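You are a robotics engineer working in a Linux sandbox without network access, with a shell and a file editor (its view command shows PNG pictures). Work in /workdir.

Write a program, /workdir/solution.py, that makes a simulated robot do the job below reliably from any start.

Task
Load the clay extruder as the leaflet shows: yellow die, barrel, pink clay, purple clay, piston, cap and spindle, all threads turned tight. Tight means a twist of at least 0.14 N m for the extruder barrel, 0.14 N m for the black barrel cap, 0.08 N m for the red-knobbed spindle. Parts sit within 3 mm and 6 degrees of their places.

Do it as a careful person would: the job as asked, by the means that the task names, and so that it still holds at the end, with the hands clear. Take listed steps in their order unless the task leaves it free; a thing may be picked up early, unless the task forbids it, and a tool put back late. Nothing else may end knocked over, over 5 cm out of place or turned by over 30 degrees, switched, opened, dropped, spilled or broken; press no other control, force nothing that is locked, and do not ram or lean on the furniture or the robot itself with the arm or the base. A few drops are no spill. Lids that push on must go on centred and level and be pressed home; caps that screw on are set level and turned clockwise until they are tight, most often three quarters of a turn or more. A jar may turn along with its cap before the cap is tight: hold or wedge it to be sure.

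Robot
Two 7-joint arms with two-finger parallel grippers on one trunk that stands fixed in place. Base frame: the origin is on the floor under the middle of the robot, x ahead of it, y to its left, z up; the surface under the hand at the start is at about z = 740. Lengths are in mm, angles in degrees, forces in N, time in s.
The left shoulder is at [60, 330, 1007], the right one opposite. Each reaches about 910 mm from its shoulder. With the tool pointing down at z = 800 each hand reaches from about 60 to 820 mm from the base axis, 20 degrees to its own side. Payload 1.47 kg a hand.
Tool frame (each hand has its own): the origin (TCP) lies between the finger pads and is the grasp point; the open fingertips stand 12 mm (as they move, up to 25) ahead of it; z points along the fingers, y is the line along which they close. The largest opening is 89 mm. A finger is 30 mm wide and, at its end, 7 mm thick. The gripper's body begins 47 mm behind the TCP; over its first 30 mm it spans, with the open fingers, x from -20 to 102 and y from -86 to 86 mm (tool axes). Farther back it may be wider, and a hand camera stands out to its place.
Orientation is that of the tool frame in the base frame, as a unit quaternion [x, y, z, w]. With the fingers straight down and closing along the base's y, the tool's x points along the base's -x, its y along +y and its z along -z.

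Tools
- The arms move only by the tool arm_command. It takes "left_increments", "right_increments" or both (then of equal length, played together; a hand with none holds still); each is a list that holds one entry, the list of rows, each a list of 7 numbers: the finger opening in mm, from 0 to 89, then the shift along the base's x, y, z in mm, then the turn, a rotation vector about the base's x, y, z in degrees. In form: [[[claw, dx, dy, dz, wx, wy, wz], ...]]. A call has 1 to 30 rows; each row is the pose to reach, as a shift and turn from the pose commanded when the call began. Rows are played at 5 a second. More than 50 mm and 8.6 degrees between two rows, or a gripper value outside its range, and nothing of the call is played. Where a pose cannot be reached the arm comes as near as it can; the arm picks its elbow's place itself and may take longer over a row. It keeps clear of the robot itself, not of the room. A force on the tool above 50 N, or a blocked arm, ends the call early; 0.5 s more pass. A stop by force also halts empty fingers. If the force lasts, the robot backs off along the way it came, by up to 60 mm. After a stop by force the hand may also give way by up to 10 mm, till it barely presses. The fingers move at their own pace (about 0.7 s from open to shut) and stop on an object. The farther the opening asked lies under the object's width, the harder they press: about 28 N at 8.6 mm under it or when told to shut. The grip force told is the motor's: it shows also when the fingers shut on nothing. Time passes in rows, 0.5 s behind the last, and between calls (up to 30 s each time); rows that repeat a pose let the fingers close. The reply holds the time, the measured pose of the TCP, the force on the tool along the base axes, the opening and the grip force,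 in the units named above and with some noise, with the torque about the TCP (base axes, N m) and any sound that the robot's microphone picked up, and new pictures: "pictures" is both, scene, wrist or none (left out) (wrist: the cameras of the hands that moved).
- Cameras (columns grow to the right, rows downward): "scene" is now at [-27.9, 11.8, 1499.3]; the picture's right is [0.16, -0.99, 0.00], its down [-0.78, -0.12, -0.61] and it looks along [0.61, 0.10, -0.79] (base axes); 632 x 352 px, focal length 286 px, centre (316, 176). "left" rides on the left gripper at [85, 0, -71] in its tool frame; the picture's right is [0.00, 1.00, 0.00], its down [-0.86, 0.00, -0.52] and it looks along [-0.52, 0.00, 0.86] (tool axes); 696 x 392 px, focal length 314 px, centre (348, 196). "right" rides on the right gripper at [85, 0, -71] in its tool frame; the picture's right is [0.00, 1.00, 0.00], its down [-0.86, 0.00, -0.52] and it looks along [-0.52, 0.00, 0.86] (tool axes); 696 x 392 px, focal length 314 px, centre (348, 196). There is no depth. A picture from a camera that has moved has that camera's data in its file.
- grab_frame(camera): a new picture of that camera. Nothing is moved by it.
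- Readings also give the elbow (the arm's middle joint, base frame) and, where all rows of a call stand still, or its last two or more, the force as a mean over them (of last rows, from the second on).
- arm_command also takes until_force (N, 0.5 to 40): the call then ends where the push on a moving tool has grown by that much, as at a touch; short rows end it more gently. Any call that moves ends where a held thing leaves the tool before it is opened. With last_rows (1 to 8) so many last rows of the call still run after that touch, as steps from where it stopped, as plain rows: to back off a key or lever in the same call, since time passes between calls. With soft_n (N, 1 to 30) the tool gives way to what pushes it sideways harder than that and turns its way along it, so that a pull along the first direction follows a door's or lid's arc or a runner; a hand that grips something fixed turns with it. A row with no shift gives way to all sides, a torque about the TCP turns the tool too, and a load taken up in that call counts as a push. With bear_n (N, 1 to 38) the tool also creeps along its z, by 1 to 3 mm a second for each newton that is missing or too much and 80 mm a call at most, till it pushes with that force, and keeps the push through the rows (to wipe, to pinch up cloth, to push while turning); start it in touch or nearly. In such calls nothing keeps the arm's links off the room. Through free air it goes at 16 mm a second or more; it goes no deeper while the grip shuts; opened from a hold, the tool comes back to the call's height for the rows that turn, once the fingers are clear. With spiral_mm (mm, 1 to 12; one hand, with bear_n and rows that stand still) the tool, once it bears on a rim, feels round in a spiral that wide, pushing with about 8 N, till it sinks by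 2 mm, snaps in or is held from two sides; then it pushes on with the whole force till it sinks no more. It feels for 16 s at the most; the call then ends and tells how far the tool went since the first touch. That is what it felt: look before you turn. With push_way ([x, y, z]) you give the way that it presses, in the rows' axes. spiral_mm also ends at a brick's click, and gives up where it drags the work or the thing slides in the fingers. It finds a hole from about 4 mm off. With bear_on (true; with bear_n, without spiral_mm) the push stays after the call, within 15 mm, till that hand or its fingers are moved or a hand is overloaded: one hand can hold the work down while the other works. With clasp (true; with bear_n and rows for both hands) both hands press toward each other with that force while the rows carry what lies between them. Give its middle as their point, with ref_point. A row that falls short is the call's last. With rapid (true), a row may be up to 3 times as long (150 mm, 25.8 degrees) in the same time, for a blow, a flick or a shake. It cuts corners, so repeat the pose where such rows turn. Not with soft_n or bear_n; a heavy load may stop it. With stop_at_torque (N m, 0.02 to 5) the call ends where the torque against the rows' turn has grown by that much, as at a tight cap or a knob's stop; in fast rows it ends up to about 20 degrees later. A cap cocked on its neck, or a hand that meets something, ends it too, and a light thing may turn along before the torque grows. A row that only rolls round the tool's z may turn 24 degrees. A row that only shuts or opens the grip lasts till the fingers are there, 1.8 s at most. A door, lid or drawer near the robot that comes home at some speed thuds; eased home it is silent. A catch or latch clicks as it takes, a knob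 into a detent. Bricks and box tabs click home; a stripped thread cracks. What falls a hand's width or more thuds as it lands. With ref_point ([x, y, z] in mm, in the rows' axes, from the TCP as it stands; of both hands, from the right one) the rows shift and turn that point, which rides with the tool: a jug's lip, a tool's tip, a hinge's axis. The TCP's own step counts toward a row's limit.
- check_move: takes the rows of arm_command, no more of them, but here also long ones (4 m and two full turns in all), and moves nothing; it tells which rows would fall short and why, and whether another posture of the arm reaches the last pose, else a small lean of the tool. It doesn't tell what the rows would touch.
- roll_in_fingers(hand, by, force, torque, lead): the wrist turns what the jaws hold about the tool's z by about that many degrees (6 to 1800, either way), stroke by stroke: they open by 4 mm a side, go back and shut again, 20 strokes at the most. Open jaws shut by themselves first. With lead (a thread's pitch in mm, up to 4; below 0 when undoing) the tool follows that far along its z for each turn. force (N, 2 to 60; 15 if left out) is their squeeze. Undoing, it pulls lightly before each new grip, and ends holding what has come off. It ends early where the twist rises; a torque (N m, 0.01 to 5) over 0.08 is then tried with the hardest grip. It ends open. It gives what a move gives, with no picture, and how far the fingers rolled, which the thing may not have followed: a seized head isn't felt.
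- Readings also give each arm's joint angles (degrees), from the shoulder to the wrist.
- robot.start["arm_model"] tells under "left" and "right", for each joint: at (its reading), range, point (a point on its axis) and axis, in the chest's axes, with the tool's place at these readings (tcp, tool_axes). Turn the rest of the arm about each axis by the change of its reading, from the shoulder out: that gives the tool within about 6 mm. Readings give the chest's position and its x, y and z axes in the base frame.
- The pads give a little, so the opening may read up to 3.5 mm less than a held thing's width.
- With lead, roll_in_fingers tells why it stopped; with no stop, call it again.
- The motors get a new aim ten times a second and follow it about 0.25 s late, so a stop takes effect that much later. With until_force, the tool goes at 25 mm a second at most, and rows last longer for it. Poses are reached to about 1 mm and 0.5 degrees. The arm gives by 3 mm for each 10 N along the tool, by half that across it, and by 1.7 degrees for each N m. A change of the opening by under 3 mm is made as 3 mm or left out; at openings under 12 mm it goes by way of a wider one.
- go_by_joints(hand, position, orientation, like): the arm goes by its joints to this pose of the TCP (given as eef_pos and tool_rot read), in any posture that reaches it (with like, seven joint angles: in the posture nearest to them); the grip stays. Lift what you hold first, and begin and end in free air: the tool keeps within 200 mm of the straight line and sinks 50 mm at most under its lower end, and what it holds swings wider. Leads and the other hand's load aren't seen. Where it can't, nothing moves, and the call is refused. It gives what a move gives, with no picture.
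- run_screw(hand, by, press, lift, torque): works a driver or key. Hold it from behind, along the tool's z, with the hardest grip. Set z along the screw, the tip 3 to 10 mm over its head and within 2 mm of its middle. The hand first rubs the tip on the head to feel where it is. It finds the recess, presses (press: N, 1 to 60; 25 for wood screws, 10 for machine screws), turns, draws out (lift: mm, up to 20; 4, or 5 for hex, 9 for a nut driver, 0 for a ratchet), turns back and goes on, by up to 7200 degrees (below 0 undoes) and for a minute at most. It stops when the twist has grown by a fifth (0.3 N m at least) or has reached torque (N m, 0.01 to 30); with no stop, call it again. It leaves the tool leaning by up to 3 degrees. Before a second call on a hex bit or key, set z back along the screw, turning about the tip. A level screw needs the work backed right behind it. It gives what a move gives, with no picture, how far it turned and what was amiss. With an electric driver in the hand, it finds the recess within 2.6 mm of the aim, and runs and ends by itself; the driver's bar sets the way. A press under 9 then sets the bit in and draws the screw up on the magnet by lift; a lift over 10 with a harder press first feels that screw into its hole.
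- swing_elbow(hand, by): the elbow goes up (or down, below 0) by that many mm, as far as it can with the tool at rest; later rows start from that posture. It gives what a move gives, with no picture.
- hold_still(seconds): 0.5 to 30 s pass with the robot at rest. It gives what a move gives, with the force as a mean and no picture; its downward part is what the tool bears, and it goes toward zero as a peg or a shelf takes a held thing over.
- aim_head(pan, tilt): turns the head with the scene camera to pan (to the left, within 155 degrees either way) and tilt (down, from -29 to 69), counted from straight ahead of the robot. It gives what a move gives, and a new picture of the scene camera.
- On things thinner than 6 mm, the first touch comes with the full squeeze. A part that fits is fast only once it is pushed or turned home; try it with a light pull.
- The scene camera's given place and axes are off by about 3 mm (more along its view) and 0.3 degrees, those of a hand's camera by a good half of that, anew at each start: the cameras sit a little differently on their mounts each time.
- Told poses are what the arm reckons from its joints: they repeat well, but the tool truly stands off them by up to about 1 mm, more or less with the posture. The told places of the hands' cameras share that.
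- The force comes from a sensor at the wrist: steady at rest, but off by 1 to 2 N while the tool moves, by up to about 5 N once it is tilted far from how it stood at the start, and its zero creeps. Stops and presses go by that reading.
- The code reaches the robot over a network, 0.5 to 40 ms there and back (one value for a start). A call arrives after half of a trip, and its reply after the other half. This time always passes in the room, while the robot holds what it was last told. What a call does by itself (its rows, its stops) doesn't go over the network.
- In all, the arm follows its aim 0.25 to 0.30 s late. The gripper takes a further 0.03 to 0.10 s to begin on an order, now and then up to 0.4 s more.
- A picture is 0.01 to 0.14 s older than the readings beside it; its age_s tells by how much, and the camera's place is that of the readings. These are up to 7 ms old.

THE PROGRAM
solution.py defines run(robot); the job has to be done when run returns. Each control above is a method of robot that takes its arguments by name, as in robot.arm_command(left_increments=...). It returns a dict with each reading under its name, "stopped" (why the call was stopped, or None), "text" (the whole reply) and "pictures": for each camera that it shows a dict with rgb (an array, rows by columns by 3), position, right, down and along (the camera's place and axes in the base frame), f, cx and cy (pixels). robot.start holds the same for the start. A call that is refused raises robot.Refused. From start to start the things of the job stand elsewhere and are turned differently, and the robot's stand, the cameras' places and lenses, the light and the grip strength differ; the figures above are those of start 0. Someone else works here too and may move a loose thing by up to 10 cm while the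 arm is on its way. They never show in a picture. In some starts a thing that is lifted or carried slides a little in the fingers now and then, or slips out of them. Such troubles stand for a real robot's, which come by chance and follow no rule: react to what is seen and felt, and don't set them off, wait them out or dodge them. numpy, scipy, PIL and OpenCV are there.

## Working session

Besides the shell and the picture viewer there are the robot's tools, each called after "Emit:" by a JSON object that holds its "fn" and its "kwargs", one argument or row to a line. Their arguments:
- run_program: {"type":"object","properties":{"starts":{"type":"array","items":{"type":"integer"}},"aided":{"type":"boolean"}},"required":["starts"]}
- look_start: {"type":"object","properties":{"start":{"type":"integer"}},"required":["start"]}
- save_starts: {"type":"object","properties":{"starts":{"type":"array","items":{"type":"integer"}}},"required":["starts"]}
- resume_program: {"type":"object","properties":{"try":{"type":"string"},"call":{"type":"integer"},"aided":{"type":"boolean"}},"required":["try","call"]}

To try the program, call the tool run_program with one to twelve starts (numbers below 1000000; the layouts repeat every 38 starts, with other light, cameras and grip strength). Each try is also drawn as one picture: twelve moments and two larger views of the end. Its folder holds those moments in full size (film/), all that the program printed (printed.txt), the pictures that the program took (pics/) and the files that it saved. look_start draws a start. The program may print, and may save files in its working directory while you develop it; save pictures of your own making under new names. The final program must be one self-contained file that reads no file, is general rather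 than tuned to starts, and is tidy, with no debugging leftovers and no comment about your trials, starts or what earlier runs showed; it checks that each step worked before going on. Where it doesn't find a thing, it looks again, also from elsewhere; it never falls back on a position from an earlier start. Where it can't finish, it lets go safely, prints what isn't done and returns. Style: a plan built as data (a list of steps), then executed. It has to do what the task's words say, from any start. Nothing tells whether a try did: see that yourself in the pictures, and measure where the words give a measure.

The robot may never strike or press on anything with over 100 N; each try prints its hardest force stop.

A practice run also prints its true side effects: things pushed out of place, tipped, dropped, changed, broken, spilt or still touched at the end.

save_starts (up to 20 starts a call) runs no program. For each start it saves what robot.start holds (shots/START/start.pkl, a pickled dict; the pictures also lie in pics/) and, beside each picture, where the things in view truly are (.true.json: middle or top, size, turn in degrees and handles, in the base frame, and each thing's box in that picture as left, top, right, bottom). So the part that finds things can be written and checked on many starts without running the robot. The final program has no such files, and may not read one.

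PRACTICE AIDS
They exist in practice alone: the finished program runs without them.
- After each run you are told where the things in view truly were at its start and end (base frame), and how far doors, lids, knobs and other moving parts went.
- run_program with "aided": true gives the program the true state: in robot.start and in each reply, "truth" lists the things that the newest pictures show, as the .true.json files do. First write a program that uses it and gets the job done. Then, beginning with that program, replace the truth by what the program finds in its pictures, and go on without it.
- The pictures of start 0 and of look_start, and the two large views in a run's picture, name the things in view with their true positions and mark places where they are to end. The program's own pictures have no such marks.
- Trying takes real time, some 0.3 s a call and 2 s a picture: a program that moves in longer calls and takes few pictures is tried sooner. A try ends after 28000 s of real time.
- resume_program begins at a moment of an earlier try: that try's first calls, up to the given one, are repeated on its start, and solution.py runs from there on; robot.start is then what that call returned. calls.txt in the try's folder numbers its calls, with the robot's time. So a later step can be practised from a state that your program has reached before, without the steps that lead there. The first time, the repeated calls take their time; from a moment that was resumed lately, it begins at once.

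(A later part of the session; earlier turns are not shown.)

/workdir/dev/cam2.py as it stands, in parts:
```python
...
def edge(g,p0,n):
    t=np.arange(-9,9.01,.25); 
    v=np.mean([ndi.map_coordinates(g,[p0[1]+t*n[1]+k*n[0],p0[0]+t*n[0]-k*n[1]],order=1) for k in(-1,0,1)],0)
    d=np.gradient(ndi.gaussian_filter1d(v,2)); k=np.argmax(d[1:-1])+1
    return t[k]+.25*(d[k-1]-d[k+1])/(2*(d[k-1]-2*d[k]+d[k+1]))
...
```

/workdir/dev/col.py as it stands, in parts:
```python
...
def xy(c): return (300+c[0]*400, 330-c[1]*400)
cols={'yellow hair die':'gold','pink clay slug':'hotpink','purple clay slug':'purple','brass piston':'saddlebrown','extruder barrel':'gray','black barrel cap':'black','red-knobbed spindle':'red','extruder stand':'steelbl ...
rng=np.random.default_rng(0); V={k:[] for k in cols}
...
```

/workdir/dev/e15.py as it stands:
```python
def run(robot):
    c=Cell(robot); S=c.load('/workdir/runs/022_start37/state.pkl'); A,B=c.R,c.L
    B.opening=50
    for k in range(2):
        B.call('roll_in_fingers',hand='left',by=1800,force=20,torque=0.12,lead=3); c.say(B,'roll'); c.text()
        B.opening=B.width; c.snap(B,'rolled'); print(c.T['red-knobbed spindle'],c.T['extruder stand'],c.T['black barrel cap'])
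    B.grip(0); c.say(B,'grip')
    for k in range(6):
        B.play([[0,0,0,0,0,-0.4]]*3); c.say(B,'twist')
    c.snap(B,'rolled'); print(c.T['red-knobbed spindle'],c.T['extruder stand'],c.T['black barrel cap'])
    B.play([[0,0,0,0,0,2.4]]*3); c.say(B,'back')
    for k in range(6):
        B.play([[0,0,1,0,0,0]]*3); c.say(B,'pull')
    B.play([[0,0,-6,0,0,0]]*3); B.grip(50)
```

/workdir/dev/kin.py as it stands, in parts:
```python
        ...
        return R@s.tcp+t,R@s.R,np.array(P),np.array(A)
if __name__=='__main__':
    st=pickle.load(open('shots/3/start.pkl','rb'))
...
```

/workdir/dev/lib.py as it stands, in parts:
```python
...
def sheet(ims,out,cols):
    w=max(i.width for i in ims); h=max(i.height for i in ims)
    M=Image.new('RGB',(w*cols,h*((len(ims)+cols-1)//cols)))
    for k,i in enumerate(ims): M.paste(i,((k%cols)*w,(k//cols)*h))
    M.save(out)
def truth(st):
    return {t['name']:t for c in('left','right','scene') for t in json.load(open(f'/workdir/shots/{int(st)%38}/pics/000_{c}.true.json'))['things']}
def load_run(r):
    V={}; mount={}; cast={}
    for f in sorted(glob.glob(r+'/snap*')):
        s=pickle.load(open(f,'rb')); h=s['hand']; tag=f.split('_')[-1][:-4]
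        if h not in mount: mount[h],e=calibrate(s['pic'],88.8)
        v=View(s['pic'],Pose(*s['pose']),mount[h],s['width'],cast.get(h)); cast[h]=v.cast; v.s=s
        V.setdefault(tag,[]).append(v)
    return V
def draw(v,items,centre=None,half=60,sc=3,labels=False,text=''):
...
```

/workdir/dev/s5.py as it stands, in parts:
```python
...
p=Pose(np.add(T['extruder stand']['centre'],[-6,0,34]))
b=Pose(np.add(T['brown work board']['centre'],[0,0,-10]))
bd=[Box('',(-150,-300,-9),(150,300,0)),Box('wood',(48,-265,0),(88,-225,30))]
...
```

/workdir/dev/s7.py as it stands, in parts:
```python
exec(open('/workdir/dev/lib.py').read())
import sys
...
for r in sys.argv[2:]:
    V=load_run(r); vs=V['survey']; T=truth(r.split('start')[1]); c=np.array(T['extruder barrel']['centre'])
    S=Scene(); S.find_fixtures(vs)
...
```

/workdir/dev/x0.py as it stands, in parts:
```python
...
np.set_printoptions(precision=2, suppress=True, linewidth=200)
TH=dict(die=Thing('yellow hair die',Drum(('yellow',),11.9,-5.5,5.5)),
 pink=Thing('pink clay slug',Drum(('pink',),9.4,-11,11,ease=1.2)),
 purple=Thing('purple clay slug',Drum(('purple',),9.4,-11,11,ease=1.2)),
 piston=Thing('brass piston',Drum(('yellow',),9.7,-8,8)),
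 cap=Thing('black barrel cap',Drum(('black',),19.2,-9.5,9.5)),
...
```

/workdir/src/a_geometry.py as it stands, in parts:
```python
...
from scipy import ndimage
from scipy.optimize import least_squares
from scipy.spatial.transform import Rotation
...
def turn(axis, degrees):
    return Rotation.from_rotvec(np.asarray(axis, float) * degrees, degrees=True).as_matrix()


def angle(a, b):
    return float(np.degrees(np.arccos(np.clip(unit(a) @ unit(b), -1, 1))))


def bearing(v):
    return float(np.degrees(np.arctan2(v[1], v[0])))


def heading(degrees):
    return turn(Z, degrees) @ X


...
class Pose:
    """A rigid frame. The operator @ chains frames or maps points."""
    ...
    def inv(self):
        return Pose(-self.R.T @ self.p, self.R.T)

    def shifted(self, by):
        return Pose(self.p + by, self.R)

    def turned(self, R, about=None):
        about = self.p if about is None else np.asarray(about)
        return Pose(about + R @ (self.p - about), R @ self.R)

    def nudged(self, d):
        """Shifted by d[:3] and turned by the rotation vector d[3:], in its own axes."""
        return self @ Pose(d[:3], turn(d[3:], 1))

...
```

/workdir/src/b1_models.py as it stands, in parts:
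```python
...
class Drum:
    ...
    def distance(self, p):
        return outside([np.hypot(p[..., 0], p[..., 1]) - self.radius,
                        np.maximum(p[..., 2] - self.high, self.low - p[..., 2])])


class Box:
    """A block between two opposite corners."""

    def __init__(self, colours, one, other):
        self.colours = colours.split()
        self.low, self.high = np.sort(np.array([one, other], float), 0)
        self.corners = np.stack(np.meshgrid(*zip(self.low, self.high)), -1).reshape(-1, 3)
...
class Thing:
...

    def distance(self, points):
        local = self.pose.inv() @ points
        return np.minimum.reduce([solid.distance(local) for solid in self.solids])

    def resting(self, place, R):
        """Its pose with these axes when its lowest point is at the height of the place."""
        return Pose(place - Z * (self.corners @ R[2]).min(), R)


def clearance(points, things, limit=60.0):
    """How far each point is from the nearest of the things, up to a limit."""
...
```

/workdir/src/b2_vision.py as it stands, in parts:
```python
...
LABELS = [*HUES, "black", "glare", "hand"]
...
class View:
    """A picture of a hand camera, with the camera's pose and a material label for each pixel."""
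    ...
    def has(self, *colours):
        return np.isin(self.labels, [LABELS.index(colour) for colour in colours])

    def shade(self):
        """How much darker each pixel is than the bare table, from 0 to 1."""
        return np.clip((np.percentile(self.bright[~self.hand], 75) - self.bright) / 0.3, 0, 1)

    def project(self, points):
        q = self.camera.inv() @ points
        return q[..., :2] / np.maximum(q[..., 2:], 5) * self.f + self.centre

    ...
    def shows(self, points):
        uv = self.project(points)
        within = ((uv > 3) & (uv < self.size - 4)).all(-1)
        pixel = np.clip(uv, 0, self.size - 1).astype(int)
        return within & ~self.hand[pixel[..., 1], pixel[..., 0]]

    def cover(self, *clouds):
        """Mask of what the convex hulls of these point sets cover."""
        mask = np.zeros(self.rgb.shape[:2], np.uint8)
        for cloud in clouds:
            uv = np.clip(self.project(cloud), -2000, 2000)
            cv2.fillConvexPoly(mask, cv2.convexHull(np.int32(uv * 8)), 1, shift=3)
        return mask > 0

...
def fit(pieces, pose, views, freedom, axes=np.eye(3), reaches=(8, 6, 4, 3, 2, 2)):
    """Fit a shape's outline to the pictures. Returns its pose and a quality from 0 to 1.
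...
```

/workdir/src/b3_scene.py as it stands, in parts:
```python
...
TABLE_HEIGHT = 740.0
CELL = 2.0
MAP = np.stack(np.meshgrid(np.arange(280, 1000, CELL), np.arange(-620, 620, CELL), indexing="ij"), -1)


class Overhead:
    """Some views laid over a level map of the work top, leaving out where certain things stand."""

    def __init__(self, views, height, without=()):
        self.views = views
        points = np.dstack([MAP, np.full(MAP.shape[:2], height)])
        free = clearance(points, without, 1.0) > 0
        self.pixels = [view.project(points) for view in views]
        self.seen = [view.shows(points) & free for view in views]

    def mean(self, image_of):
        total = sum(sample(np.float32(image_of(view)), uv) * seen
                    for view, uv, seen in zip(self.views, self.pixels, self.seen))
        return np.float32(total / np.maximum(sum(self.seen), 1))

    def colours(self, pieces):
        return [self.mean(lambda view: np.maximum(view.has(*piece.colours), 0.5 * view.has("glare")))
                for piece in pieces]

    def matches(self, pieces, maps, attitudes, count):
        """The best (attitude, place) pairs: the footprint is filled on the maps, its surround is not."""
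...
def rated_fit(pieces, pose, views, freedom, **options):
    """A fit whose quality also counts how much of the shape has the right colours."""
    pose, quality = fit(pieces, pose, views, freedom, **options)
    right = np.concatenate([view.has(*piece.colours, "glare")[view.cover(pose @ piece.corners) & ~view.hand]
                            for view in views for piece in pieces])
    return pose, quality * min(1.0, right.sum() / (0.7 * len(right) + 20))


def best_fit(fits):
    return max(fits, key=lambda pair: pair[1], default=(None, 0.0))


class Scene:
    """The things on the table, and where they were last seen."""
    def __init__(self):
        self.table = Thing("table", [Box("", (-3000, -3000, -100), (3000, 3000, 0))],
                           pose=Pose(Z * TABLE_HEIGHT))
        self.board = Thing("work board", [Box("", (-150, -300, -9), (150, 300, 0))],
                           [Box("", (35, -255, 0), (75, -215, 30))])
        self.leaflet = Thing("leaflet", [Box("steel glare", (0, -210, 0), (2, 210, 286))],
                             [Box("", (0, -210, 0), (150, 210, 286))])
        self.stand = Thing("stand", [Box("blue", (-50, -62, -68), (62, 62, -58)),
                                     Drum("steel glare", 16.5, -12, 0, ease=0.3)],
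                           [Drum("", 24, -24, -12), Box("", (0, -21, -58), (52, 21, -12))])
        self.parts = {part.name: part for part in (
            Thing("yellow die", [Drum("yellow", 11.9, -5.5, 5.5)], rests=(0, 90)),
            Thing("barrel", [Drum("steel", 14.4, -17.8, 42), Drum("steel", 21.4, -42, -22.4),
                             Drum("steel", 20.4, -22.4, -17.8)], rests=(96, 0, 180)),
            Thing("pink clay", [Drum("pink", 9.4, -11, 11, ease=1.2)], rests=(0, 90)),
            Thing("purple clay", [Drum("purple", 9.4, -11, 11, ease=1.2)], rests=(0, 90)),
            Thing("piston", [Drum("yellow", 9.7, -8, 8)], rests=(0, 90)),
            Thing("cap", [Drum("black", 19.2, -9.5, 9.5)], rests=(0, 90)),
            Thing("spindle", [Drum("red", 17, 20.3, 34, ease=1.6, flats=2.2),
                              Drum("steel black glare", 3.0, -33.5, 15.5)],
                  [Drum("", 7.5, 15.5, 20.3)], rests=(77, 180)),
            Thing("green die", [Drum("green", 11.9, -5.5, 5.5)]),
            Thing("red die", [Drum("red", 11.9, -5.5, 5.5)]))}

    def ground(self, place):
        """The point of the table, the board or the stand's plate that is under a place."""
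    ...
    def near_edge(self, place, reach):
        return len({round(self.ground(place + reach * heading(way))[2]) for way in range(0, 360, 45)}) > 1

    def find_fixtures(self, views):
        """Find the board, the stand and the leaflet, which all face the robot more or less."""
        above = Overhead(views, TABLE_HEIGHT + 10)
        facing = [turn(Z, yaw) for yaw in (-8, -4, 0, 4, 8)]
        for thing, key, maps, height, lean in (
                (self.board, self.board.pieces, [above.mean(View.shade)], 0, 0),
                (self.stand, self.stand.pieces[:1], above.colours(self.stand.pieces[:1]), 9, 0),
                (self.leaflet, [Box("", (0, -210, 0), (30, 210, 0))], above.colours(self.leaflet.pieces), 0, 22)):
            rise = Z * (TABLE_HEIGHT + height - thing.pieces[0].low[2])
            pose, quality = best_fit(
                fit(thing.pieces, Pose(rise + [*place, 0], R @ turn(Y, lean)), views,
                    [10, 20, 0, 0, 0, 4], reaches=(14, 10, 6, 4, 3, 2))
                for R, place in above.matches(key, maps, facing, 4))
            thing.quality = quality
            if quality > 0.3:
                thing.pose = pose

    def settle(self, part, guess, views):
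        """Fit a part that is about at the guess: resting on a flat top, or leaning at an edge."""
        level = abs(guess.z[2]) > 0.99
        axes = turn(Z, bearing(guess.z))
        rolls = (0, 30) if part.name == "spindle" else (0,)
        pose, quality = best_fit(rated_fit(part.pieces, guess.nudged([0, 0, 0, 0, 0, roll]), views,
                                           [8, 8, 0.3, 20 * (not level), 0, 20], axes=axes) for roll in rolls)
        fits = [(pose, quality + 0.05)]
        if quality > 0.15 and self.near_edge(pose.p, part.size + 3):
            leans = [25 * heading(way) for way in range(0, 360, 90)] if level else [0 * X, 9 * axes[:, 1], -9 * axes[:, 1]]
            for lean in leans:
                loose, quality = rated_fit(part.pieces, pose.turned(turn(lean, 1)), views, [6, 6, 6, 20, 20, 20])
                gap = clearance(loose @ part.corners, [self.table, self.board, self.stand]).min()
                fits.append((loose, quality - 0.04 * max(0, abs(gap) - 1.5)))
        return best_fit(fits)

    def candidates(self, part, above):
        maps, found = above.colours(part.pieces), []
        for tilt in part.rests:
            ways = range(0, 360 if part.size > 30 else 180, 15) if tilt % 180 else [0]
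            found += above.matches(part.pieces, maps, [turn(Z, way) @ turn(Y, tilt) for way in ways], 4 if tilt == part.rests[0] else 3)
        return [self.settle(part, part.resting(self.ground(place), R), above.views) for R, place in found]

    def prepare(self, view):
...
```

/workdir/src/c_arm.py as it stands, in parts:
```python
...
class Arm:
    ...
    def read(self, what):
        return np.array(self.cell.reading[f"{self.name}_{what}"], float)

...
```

View /workdir/v/s2.png

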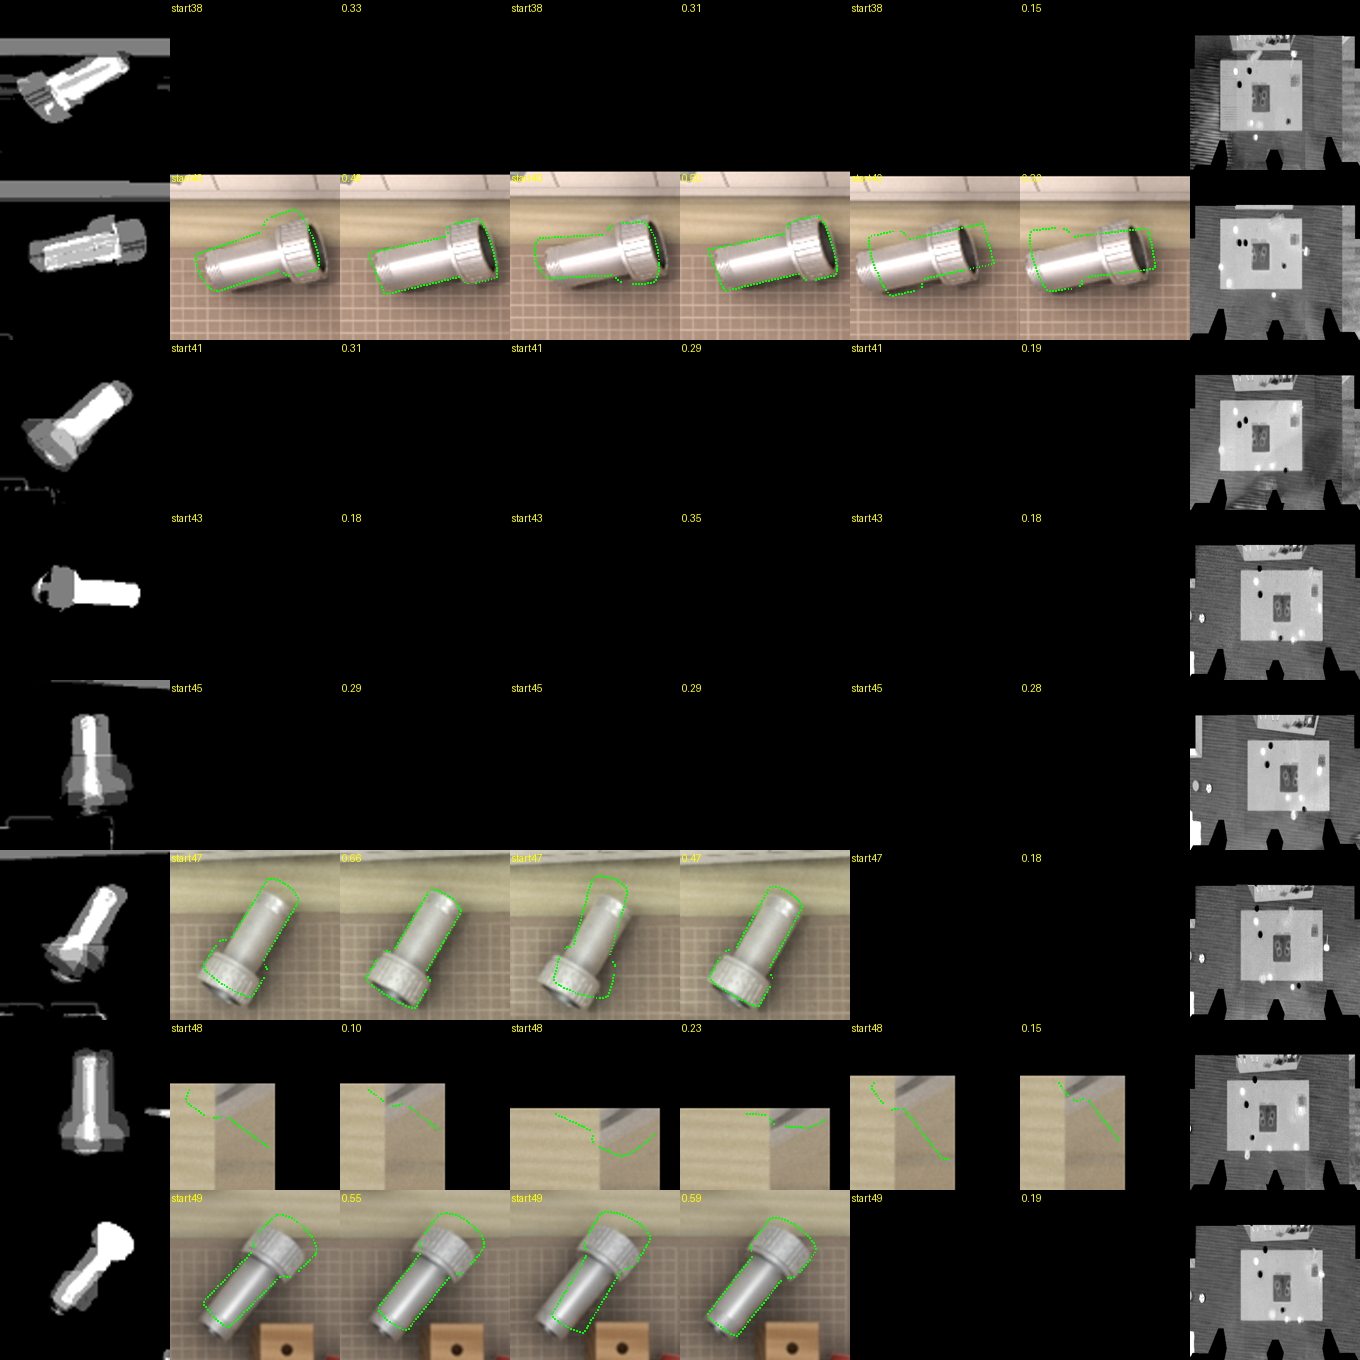

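```bash
cd /workdir && python - <<'E'
s=open('/workdir/src/b1_models.py').read()
s=s.replace('''                        np.maximum(p[..., 2] - self.high, self.low - p[..., 2])])

''','''                        np.maximum(p[..., 2] - self.high, self.low - p[..., 2])])

    def skin(self, spacing):
        rims = self.corners.reshape(4, -1, 3)
        return np.vstack([
            *np.linspace(rims[1], rims[2], int((self.high - self.low) / spacing) + 2),
            *[rim * [k, k, 1] for rim in rims[::3] for k in np.arange(1, 0, -spacing / self.radius)]])

''',1)
s=s.replace('''    def distance(self, points):
        local = self.pose.inv()''','''    @functools.cached_property
    def skin(self):
        return np.vstack([solid.skin(3.0) for solid in self.solids])

    def distance(self, points):
        local = self.pose.inv()''')
open('/workdir/src/b1_models.py','w').write(s)
s=open('/workdir/src/b2_vision.py').read()
a=s.index('    def shade('); b=s.index('    def project(')
s=s[:a]+'''    def brownness(self):
        """From 0 on the pale yellow table to 1 on the brown board."""
        return np.clip(self.hue.sum(2) / 0.25 + 0.5, 0, 1)

'''+s[b:]
open('/workdir/src/b2_vision.py','w').write(s)
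s=open('/workdir/src/b3_scene.py').read()
s=s.replace('''    """Some views laid over a level map of the work top, leaving out where certain things stand."""

    def __init__(self, views, height, without=()):
        self.views = views
        points = np.dstack([MAP, np.full(MAP.shape[:2], height)])
        free = clearance(points, without, 1.0) > 0
        self.pixels = [view.project(points) for view in views]
        self.seen = [view.shows(points) & free for view in views]
''','''    """Some views laid over a zone of a level map of the work top."""

    def __init__(self, views, zone=True):
        self.views = views
        self.pixels = [view.project(MAP) for view in views]
        self.seen = [view.shows(MAP) & zone for view in views]
''')
s=s.replace('''MAP = np.stack(np.meshgrid(np.arange(280, 1000, CELL), np.arange(-620, 620, CELL), indexing="ij"), -1)
''','''MAP = np.moveaxis(np.mgrid[280:1000:CELL, -660:660:CELL, 757:758], 0, -1)[:, :, 0]
''')
s=s.replace('0.5 * view.has("glare")))','0.5 * view.has("glare")))')
s=s.replace('''    right = np.concatenate([view.has(*piece.colours, "glare")[view.cover(pose @ piece.corners) & ~view.hand]
                            for view in views for piece in pieces])
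    return pose, quality * min(1.0, right.sum() / (0.7 * len(right) + 20))''','''    right = np.concatenate([view.likeness(piece)[view.cover(pose @ piece.corners) & ~view.hand]
                            for view in views for piece in pieces])
    return pose, quality * min(1.0, right.sum() / (0.65 * len(right) + 20))''')
s=s.replace('''        return [self.mean(lambda view: np.maximum(view.has(*piece.colours), 0.5 * view.has("glare")))
                for piece in pieces]''','''        return [self.mean(lambda view: view.likeness(piece)) for piece in pieces]''')
a=s.index('    def find_fixtures(')
s=s[:a]+'''    def find_fixtures(self, views):
        """Find the board, the stand and the leaflet, which all face the robot more or less."""
        above = Overhead(views)
        facing = [turn(Z, yaw) for yaw in (-8, -4, 0, 4, 8)]
        plate, foot = self.stand.pieces[:1], [Box("steel glare", (0, -210, 0), (30, 210, 0))]
        for thing, key, maps, height, lean in (
                (self.board, self.board.pieces, [above.mean(View.brownness)], 9, 0),
                (self.stand, plate, above.colours(plate), 77, 0),
                (self.leaflet, foot, above.colours(foot), 0, 22)):
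            pose, quality = best_fit(
                fit(thing.pieces, Pose([*place[:2], TABLE_HEIGHT + height], R @ turn(Y, lean)), views,
                    [10, 20, 0, 0, 0, 4], reaches=(14, 10, 6, 4, 3, 2))
                for R, place in above.matches(key, maps, facing, 4))
            thing.quality = quality
            if quality > 0.3:
                thing.pose = pose

    def settle(self, part, guess, views):
        """Fit a part that is about at the guess: resting on a flat top, or leaning at an edge."""
        level = abs(guess.z[2]) > 0.99
        axes = turn(Z, bearing(guess.z))
        starts = [guess]
        if part.size > 30 and not level:
            starts += [guess.shifted(7 * way * axes[:, 0]).nudged([0, 0, 0, 0, 0, 20 * way]) for way in (1, -1)]
        pose, quality = best_fit(rated_fit(part.pieces, start, views, [8, 8, 0.3, 20 * (not level), 0, 20],
                                           axes=axes) for start in starts)
        fits = [(pose, quality + 0.04)]
        if quality > 0.12 and self.near_edge(pose.p, part.size + 3):
            ways = [25 * heading(way) for way in range(0, 360, 90)] if level else np.outer([-9, 0, 9], axes[:, 1])
            fits += [rated_fit(part.pieces, pose.turned(turn(way, 1)), views, [6, 6, 6, 20, 20, 20]) for way in ways]
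        return best_fit((pose, quality - self.doubt(part, pose)) for pose, quality in fits)

    def doubt(self, part, pose):
        """A mark-down for a pose that floats, sinks into something, or leans on nothing."""
        skin = pose @ part.skin
        gaps = sorted(thing.distance(skin).min() for thing in (self.table, self.board, self.stand))
        leans = 6 < angle(pose.z * np.sign(pose.z[2]), Z) < 60
        return 0.05 * sum(max(0, abs(gap) - 1.5) for gap in gaps[:1 + leans])

    def candidates(self, part, above):
        maps, found = above.colours(part.pieces), []
        for tilt in part.rests:
            ways = range(0, 360 if part.size > 30 else 180, 15) if tilt % 180 else [0]
            found += above.matches(part.pieces, maps, [turn(Z, way) @ turn(Y, tilt) for way in ways], 4 if tilt == part.rests[0] else 3)
        return [self.settle(part, part.resting(self.ground(place), R), above.views) for R, place in found]

    def update(self, views, parts, margin=150.0):
        """Look for these parts in the views, on the board and that far round it.

        A part that is not where the views should show it counts as lost. Returns those found.
        """
        for view in views:
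            paper = view.cover(self.leaflet.pose @ self.leaflet.pieces[0].corners) & view.has("steel")
            view.labels[paper] = LABELS.index("glare")
        above = Overhead(views, (self.board.distance(MAP) < margin) & (self.leaflet.distance(MAP) > 0))
        spots, offers = [], {}
        for row, part in enumerate(parts):
            for pose, quality in self.candidates(part, above):
                middle = pose @ part.pieces[0].corners.mean(0)
                near = [k for k, spot in enumerate(spots) if np.linalg.norm(spot - middle) < 14]
                key = (row, near[0] if near else len(spots))
                spots += [] if near else [middle]
                stayed = part.pose and np.linalg.norm(part.pose.p - pose.p) < 15
                merit = (quality > FOUND) * (quality + 0.3 * bool(stayed))
                if merit > offers.get(key, (0,))[0]:
                    offers[key] = (merit, pose, quality)
        merits = np.zeros((len(parts), len(spots) + len(parts)))
        for key, offer in offers.items():
            merits[key] = offer[0]
        found = []
        for key in zip(*linear_sum_assignment(merits, maximize=True)):
            part = parts[key[0]]
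            if key in offers:
                _, part.pose, part.quality = offers[key]
                found.append(part)
            elif part.pose and any(view.shows(part.pose @ part.corners).all() for view in views):
                part.pose = None
        return found
'''
s=s.replace('CELL = 2.0\n','FOUND = 0.42\nCELL = 2.0\n')
open('/workdir/src/b3_scene.py','w').write(s)
s=open('/workdir/src/b2_vision.py').read()
s=s.replace('''    def brownness(self):''','''    def likeness(self, piece):
        """1 where a pixel has the piece's colour, and a half where glare leaves that open."""
        table = [1.0 if name in piece.colours else 0.5 * (name == "glare") for name in LABELS]
        return np.float32(table)[self.labels]

    def brownness(self):''')
open('/workdir/src/b2_vision.py','w').write(s)
s=open('/workdir/src/a_geometry.py').read()
s=s.replace('import least_squares','import least_squares, linear_sum_assignment')
open('/workdir/src/a_geometry.py','w').write(s)
E
cat > dev/f1.py <<'E'
exec(open('/workdir/dev/lib.py').read())
import sys
NAME={'yellow die':'yellow hair die','barrel':'extruder barrel','pink clay':'pink clay slug','purple clay':'purple clay slug','piston':'brass piston','cap':'black barrel cap','spindle':'red-knobbed spindle','green die':'green rope die','red die':'red ribbon die'}
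def rep(p,T,lim=2.5):
    t=T.get(NAME[p.name]); n=p.name
    if not t: return ' %s ?'%n[:3]
    if not p.pose: return ' %s LOST'%n[:3]
    e=np.linalg.norm(p.pose.p-t['centre']); dt=angle(p.pose.z,Z); dt=min(abs(dt-t['tilt']),abs(180-dt-t['tilt']) if p.size<30 else 99)
    return ' %s %.2f%s'%(n[:3],p.quality,'(!e%.1f t%.0f)'%(e,dt) if e>lim or dt>2*lim else '')
if __name__=='__main__':
  for r in sys.argv[1:]:
    V=load_run(r); vs=V['survey']; T=truth(r.split('start')[1])
    for v in vs:
        for t in v.s['truth'] or []: T[t['name']]=t
    S=Scene(); t0=time.time(); S.find_fixtures(vs)
    b=np.array(T['brown work board']['centre'])
    if not S.leaflet.pose: S.leaflet.pose=Pose([b[0]+193,b[1],740],turn(Y,22))
    print(r[5:],'board %.2f'%S.board.quality,(S.board.pose.p-b)[:2],'stand %.2f'%S.stand.quality,'leaf %.2f'%S.leaflet.quality,end='|')
    S.update(vs,list(S.parts.values()))
    print(''.join(rep(p,T) for p in S.parts.values()),'%.0fs'%(time.time()-t0))
    if 'die' in V:
        line='   close:'; t0=time.time()
        for n,tag,k in (('yellow die','die',0),('barrel','barrel',0),('pink clay','clay',0),('purple clay','clay',2),('piston','piston',0),('cap','cap',0),('spindle','spindle',0)):
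            if tag not in V: continue
            vs=V[tag][k:k+2]
            for v in vs:
                for t in v.s['truth'] or []: T[t['name']]=t
            f=S.update(vs,list(S.parts.values())); line+=rep(S.parts[n],T,1.3) if S.parts[n] in f else ' %s NOTSEEN'%n
            line+=''.join('['+rep(p,T,6)+']' for p in S.parts.values() if 'LOST' in rep(p,T,6) or '!' in rep(p,T,6))
        print(line,'%.0fs'%(time.time()-t0))
E
(python dev/f1.py runs/027_start3* runs/027_start4[0-3] runs/007_start17 runs/007_start25 runs/006_start19 > v/a.txt &  python dev/f1.py runs/027_start4[4-9] runs/007_start33 runs/007_start36 runs/007_start24 runs/007_start20 > v/b.txt; wait); cat v/a.txt v/b.txt
```

```text
027_start38 board 0.72 [-0.35 -1.22] stand 0.64 leaf 0.72| yel 0.78 bar 0.68(!e2.8 t1) pin 0.81 pur 0.82 pis 0.63 cap 0.87 spi 0.61(!e3.8 t0) gre 0.80 red 0.86 8s
027_start39 board 0.63 [-0.69 -1.02] stand 0.54 leaf 0.80| yel 0.83(!e2.7 t3) bar 0.73 pin 0.96 pur 0.94 pis 0.71 cap 0.97 spi 0.69 gre 0.91 red 0.92 8s
027_start40 board 0.49 [-1.74  0.77] stand 0.48 leaf 0.53| yel 0.59 bar 0.48 pin 0.95 pur 0.75 pis 0.64 cap 1.02 spi 0.54 gre 0.67 red 0.71 7s
027_start41 board 0.62 [-0.17  0.16] stand 0.61 leaf 0.84| yel 0.88 bar 0.81 pin 0.93 pur 0.90 pis 0.72 cap 0.97 spi 0.80 gre 0.86 red 0.88 10s
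027_start42 board 0.59 [-0.33 -0.19] stand 0.61 leaf 0.80| yel 0.86 bar 0.84 pin 0.89 pur 0.86 pis 0.86 cap 0.86 spi 0.81 gre 0.89 red 0.91 8s
027_start43 board 0.58 [-0.69  0.32] stand 0.58 leaf 0.66| yel 0.76 bar LOST pin 0.84 pur 0.82 pis 0.65 cap 0.93 spi 0.78 gre 0.83 red 0.82 8s
007_start17 board 0.64 [-0.41 -0.04] stand 0.71 leaf 0.70| yel 0.87 bar 0.69 pin 0.95 pur 1.00 pis 0.70 cap 0.96 spi 0.58(!e4.2 t2) gre 0.80 red 0.74 9s
   close: yel 0.85 bar 0.81 pin 0.94 pur 0.98 piston NOTSEEN[ bar 0.82(!e174.8 t99)][ pis LOST] cap 0.86[ bar 0.82(!e174.8 t99)] spi 0.87 26s
007_start25 board 0.73 [-0.03 -0.  ] stand 0.76 leaf 0.77| yel 0.94 bar 0.67 pin 0.95 pur LOST pis 0.77 cap 0.94 spi 0.79 gre 0.96 red 0.94 8s
   close: yel 0.73[ pur 0.68(!e2.3 t90)] bar 0.79(!e1.5 t0)[ pur 0.68(!e2.3 t90)][ cap 0.52(!e472.6 t90)] pin 0.90[ cap 0.52(!e472.6 t90)] pur 0.96[ cap 0.61(!e11.7 t71)][ spi 0.45(!e8.2 t1)] pis 0.68[ cap 0.61(!e11.7 t71)][ spi 0.45(!e8.2 t1)] cap 0.82[ spi 0.45(!e8.2 t1)] spi 0.78 20s
006_start19 board 0.59 [ 0.36 -0.24] stand 0.69 leaf 0.53| yel 0.89 bar 0.62 pin 0.94 pur 0.82 pis 0.67 cap 0.88 spi 0.84 gre 0.82 red 0.81 8s
   close: yel 0.73[ bar 0.54(!e269.1 t96)] bar 0.67[ cap 0.45(!e322.1 t87)] pin 0.85[ pis 0.61(!e3.0 t89)][ cap 0.45(!e322.1 t87)] pur 0.94[ cap 0.45(!e322.1 t87)][ red 0.50(!e459.7 t0)] piston NOTSEEN[ pis LOST][ red 0.50(!e459.7 t0)] cap 0.92[ red 0.50(!e459.7 t0)] spi 0.84[ red LOST] 16s
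027_start44 board 0.63 [ 0.17 -0.67] stand 0.63 leaf 0.70| yel 0.92 bar 0.68 pin 0.91 pur 0.91 pis 0.67 cap 0.93 spi 0.65 gre 0.89 red 0.94 8s
027_start45 board 0.65 [-0.62  0.66] stand 0.53 leaf 0.71| yel 0.62 bar 0.45(!e3.3 t0) pin 0.83 pur 0.84 pis 0.82 cap 0.93 spi 0.80 gre 0.74 red 0.74 8s
027_start46 board 0.61 [-0.25  0.58] stand 0.50 leaf 0.78| yel 0.78(!e3.6 t6) bar 0.62 pin 0.89 pur 0.82 pis 0.72 cap 0.79 spi 0.74 gre 0.75 red 0.67 12s
027_start47 board 0.49 [-0.03  0.1 ] stand 0.59 leaf 0.70| yel 0.74(!e3.2 t1) bar 0.69 pin 0.93 pur 0.97 pis 0.82 cap 0.89 spi 0.75 gre 0.87 red 0.84 10s
027_start48 board 0.53 [ 0.32 -0.27] stand 0.61 leaf 0.75| yel 0.87 bar 0.82 pin 0.83 pur 0.90 pis 0.77 cap 0.86 spi 0.82 gre 0.88 red 0.88 8s
027_start49 board 0.59 [ 0.75 -0.05] stand 0.59 leaf 0.80| yel 0.73 bar 0.69(!e4.6 t2) pin 0.82 pur 0.79 pis 0.56 cap 0.84 spi 0.80 gre 0.80 red 0.79 8s
007_start33 board 0.57 [-0.96  0.36] stand 0.70 leaf 0.79| yel 0.81 bar 0.66 pin 0.88 pur 0.97 pis 0.82 cap 0.92 spi 0.79 gre 0.97 red 0.93 6s
   close: yel 0.81(!e1.4 t0) bar 0.77[ cap 0.68(!e10.3 t29)][ red 0.59(!e540.4 t0)] pink clay NOTSEEN[ red 0.59(!e540.4 t0)] pur 0.88(!e1.3 t3)[ cap 0.44(!e305.7 t59)][ red LOST] pis 0.69[ cap 0.44(!e305.7 t59)][ spi 0.71(!e36.9 t0)][ red LOST] cap 0.95[ spi 0.71(!e36.9 t0)][ red LOST] spi 0.74[ red LOST] 25s
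007_start36 board 0.69 [-0.37  0.35] stand 0.71 leaf 0.00| yel 0.85 bar 0.81 pin LOST pur 0.88 pis 0.72 cap 0.99 spi 0.76 gre 0.78 red 0.88 7s
   close: yel 0.76[ bar 0.48(!e510.6 t0)][ pin LOST] bar 0.75[ pin LOST] pin 0.91 pur 0.95 pis 0.72[ spi 0.45(!e178.3 t4)] cap 0.92[ bar 0.84(!e168.5 t96)][ spi 0.45(!e178.3 t4)] spi 0.83 19s
007_start24 board 0.52 [-0.95  0.4 ] stand 0.66 leaf 0.68| yel 0.80 bar 0.71 pin 0.65 pur 0.59 pis 0.91 cap 0.98 spi 0.71 gre 0.88 red 0.88 6s
   close: yel 0.95[ bar LOST] bar 0.90[ pin 0.47(!e496.2 t88)][ spi 0.47(!e160.8 t1)] pin 0.94(!e1.9 t0)[ spi 0.47(!e160.8 t1)] pur 0.88[ spi 0.83(!e467.7 t0)] pis 0.61[ spi 0.83(!e467.7 t0)] cap 0.88[ spi 0.83(!e467.7 t0)] spi 0.83 21s
007_start20 board 0.63 [-0.81 -2.87] stand 0.65 leaf 0.80| yel 0.85(!e2.5 t1) bar 0.71 pin 0.91(!e9.6 t0) pur 0.82(!e3.0 t6) pis 0.47(!e8.5 t0) cap 0.82 spi 0.65 gre 0.84 red 0.86 6s
   close: yel 0.96(!e2.0 t0)[ pin 0.91(!e9.6 t0)][ pis 0.47(!e8.5 t0)] bar 0.91[ pin 0.91(!e9.6 t0)][ pis 0.47(!e8.5 t0)] pin 0.88[ pis 0.47(!e8.5 t0)] pur 0.95 pis 0.64 cap 0.79 spi 0.81(!e1.4 t0)[ yel 0.75(!e11.4 t43)][ cap 0.42(!e353.5 t88)] 16s
```

```bash
cd /workdir && cat > dev/s6.py <<'E'
exec(open('/workdir/dev/lib.py').read())
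ims=[]
for r in ['007_start17','006_start19','007_start24','007_start20','007_start25','007_start0','007_start11','007_start9','007_start4','007_start36']:
    V=load_run('runs/'+r); T=truth(r.split('start')[1]); c=np.array(T['brass piston']['centre'])
    for v in V['piston']:
        ims+=[draw(v,[],c,half=32,sc=2.6,text=r[-7:]),draw(v,[],c,half=32,sc=2.6,labels=True)]
sheet(ims,'v/s2.png',8)
E
python dev/s6.py
```

```text
(no output)
```

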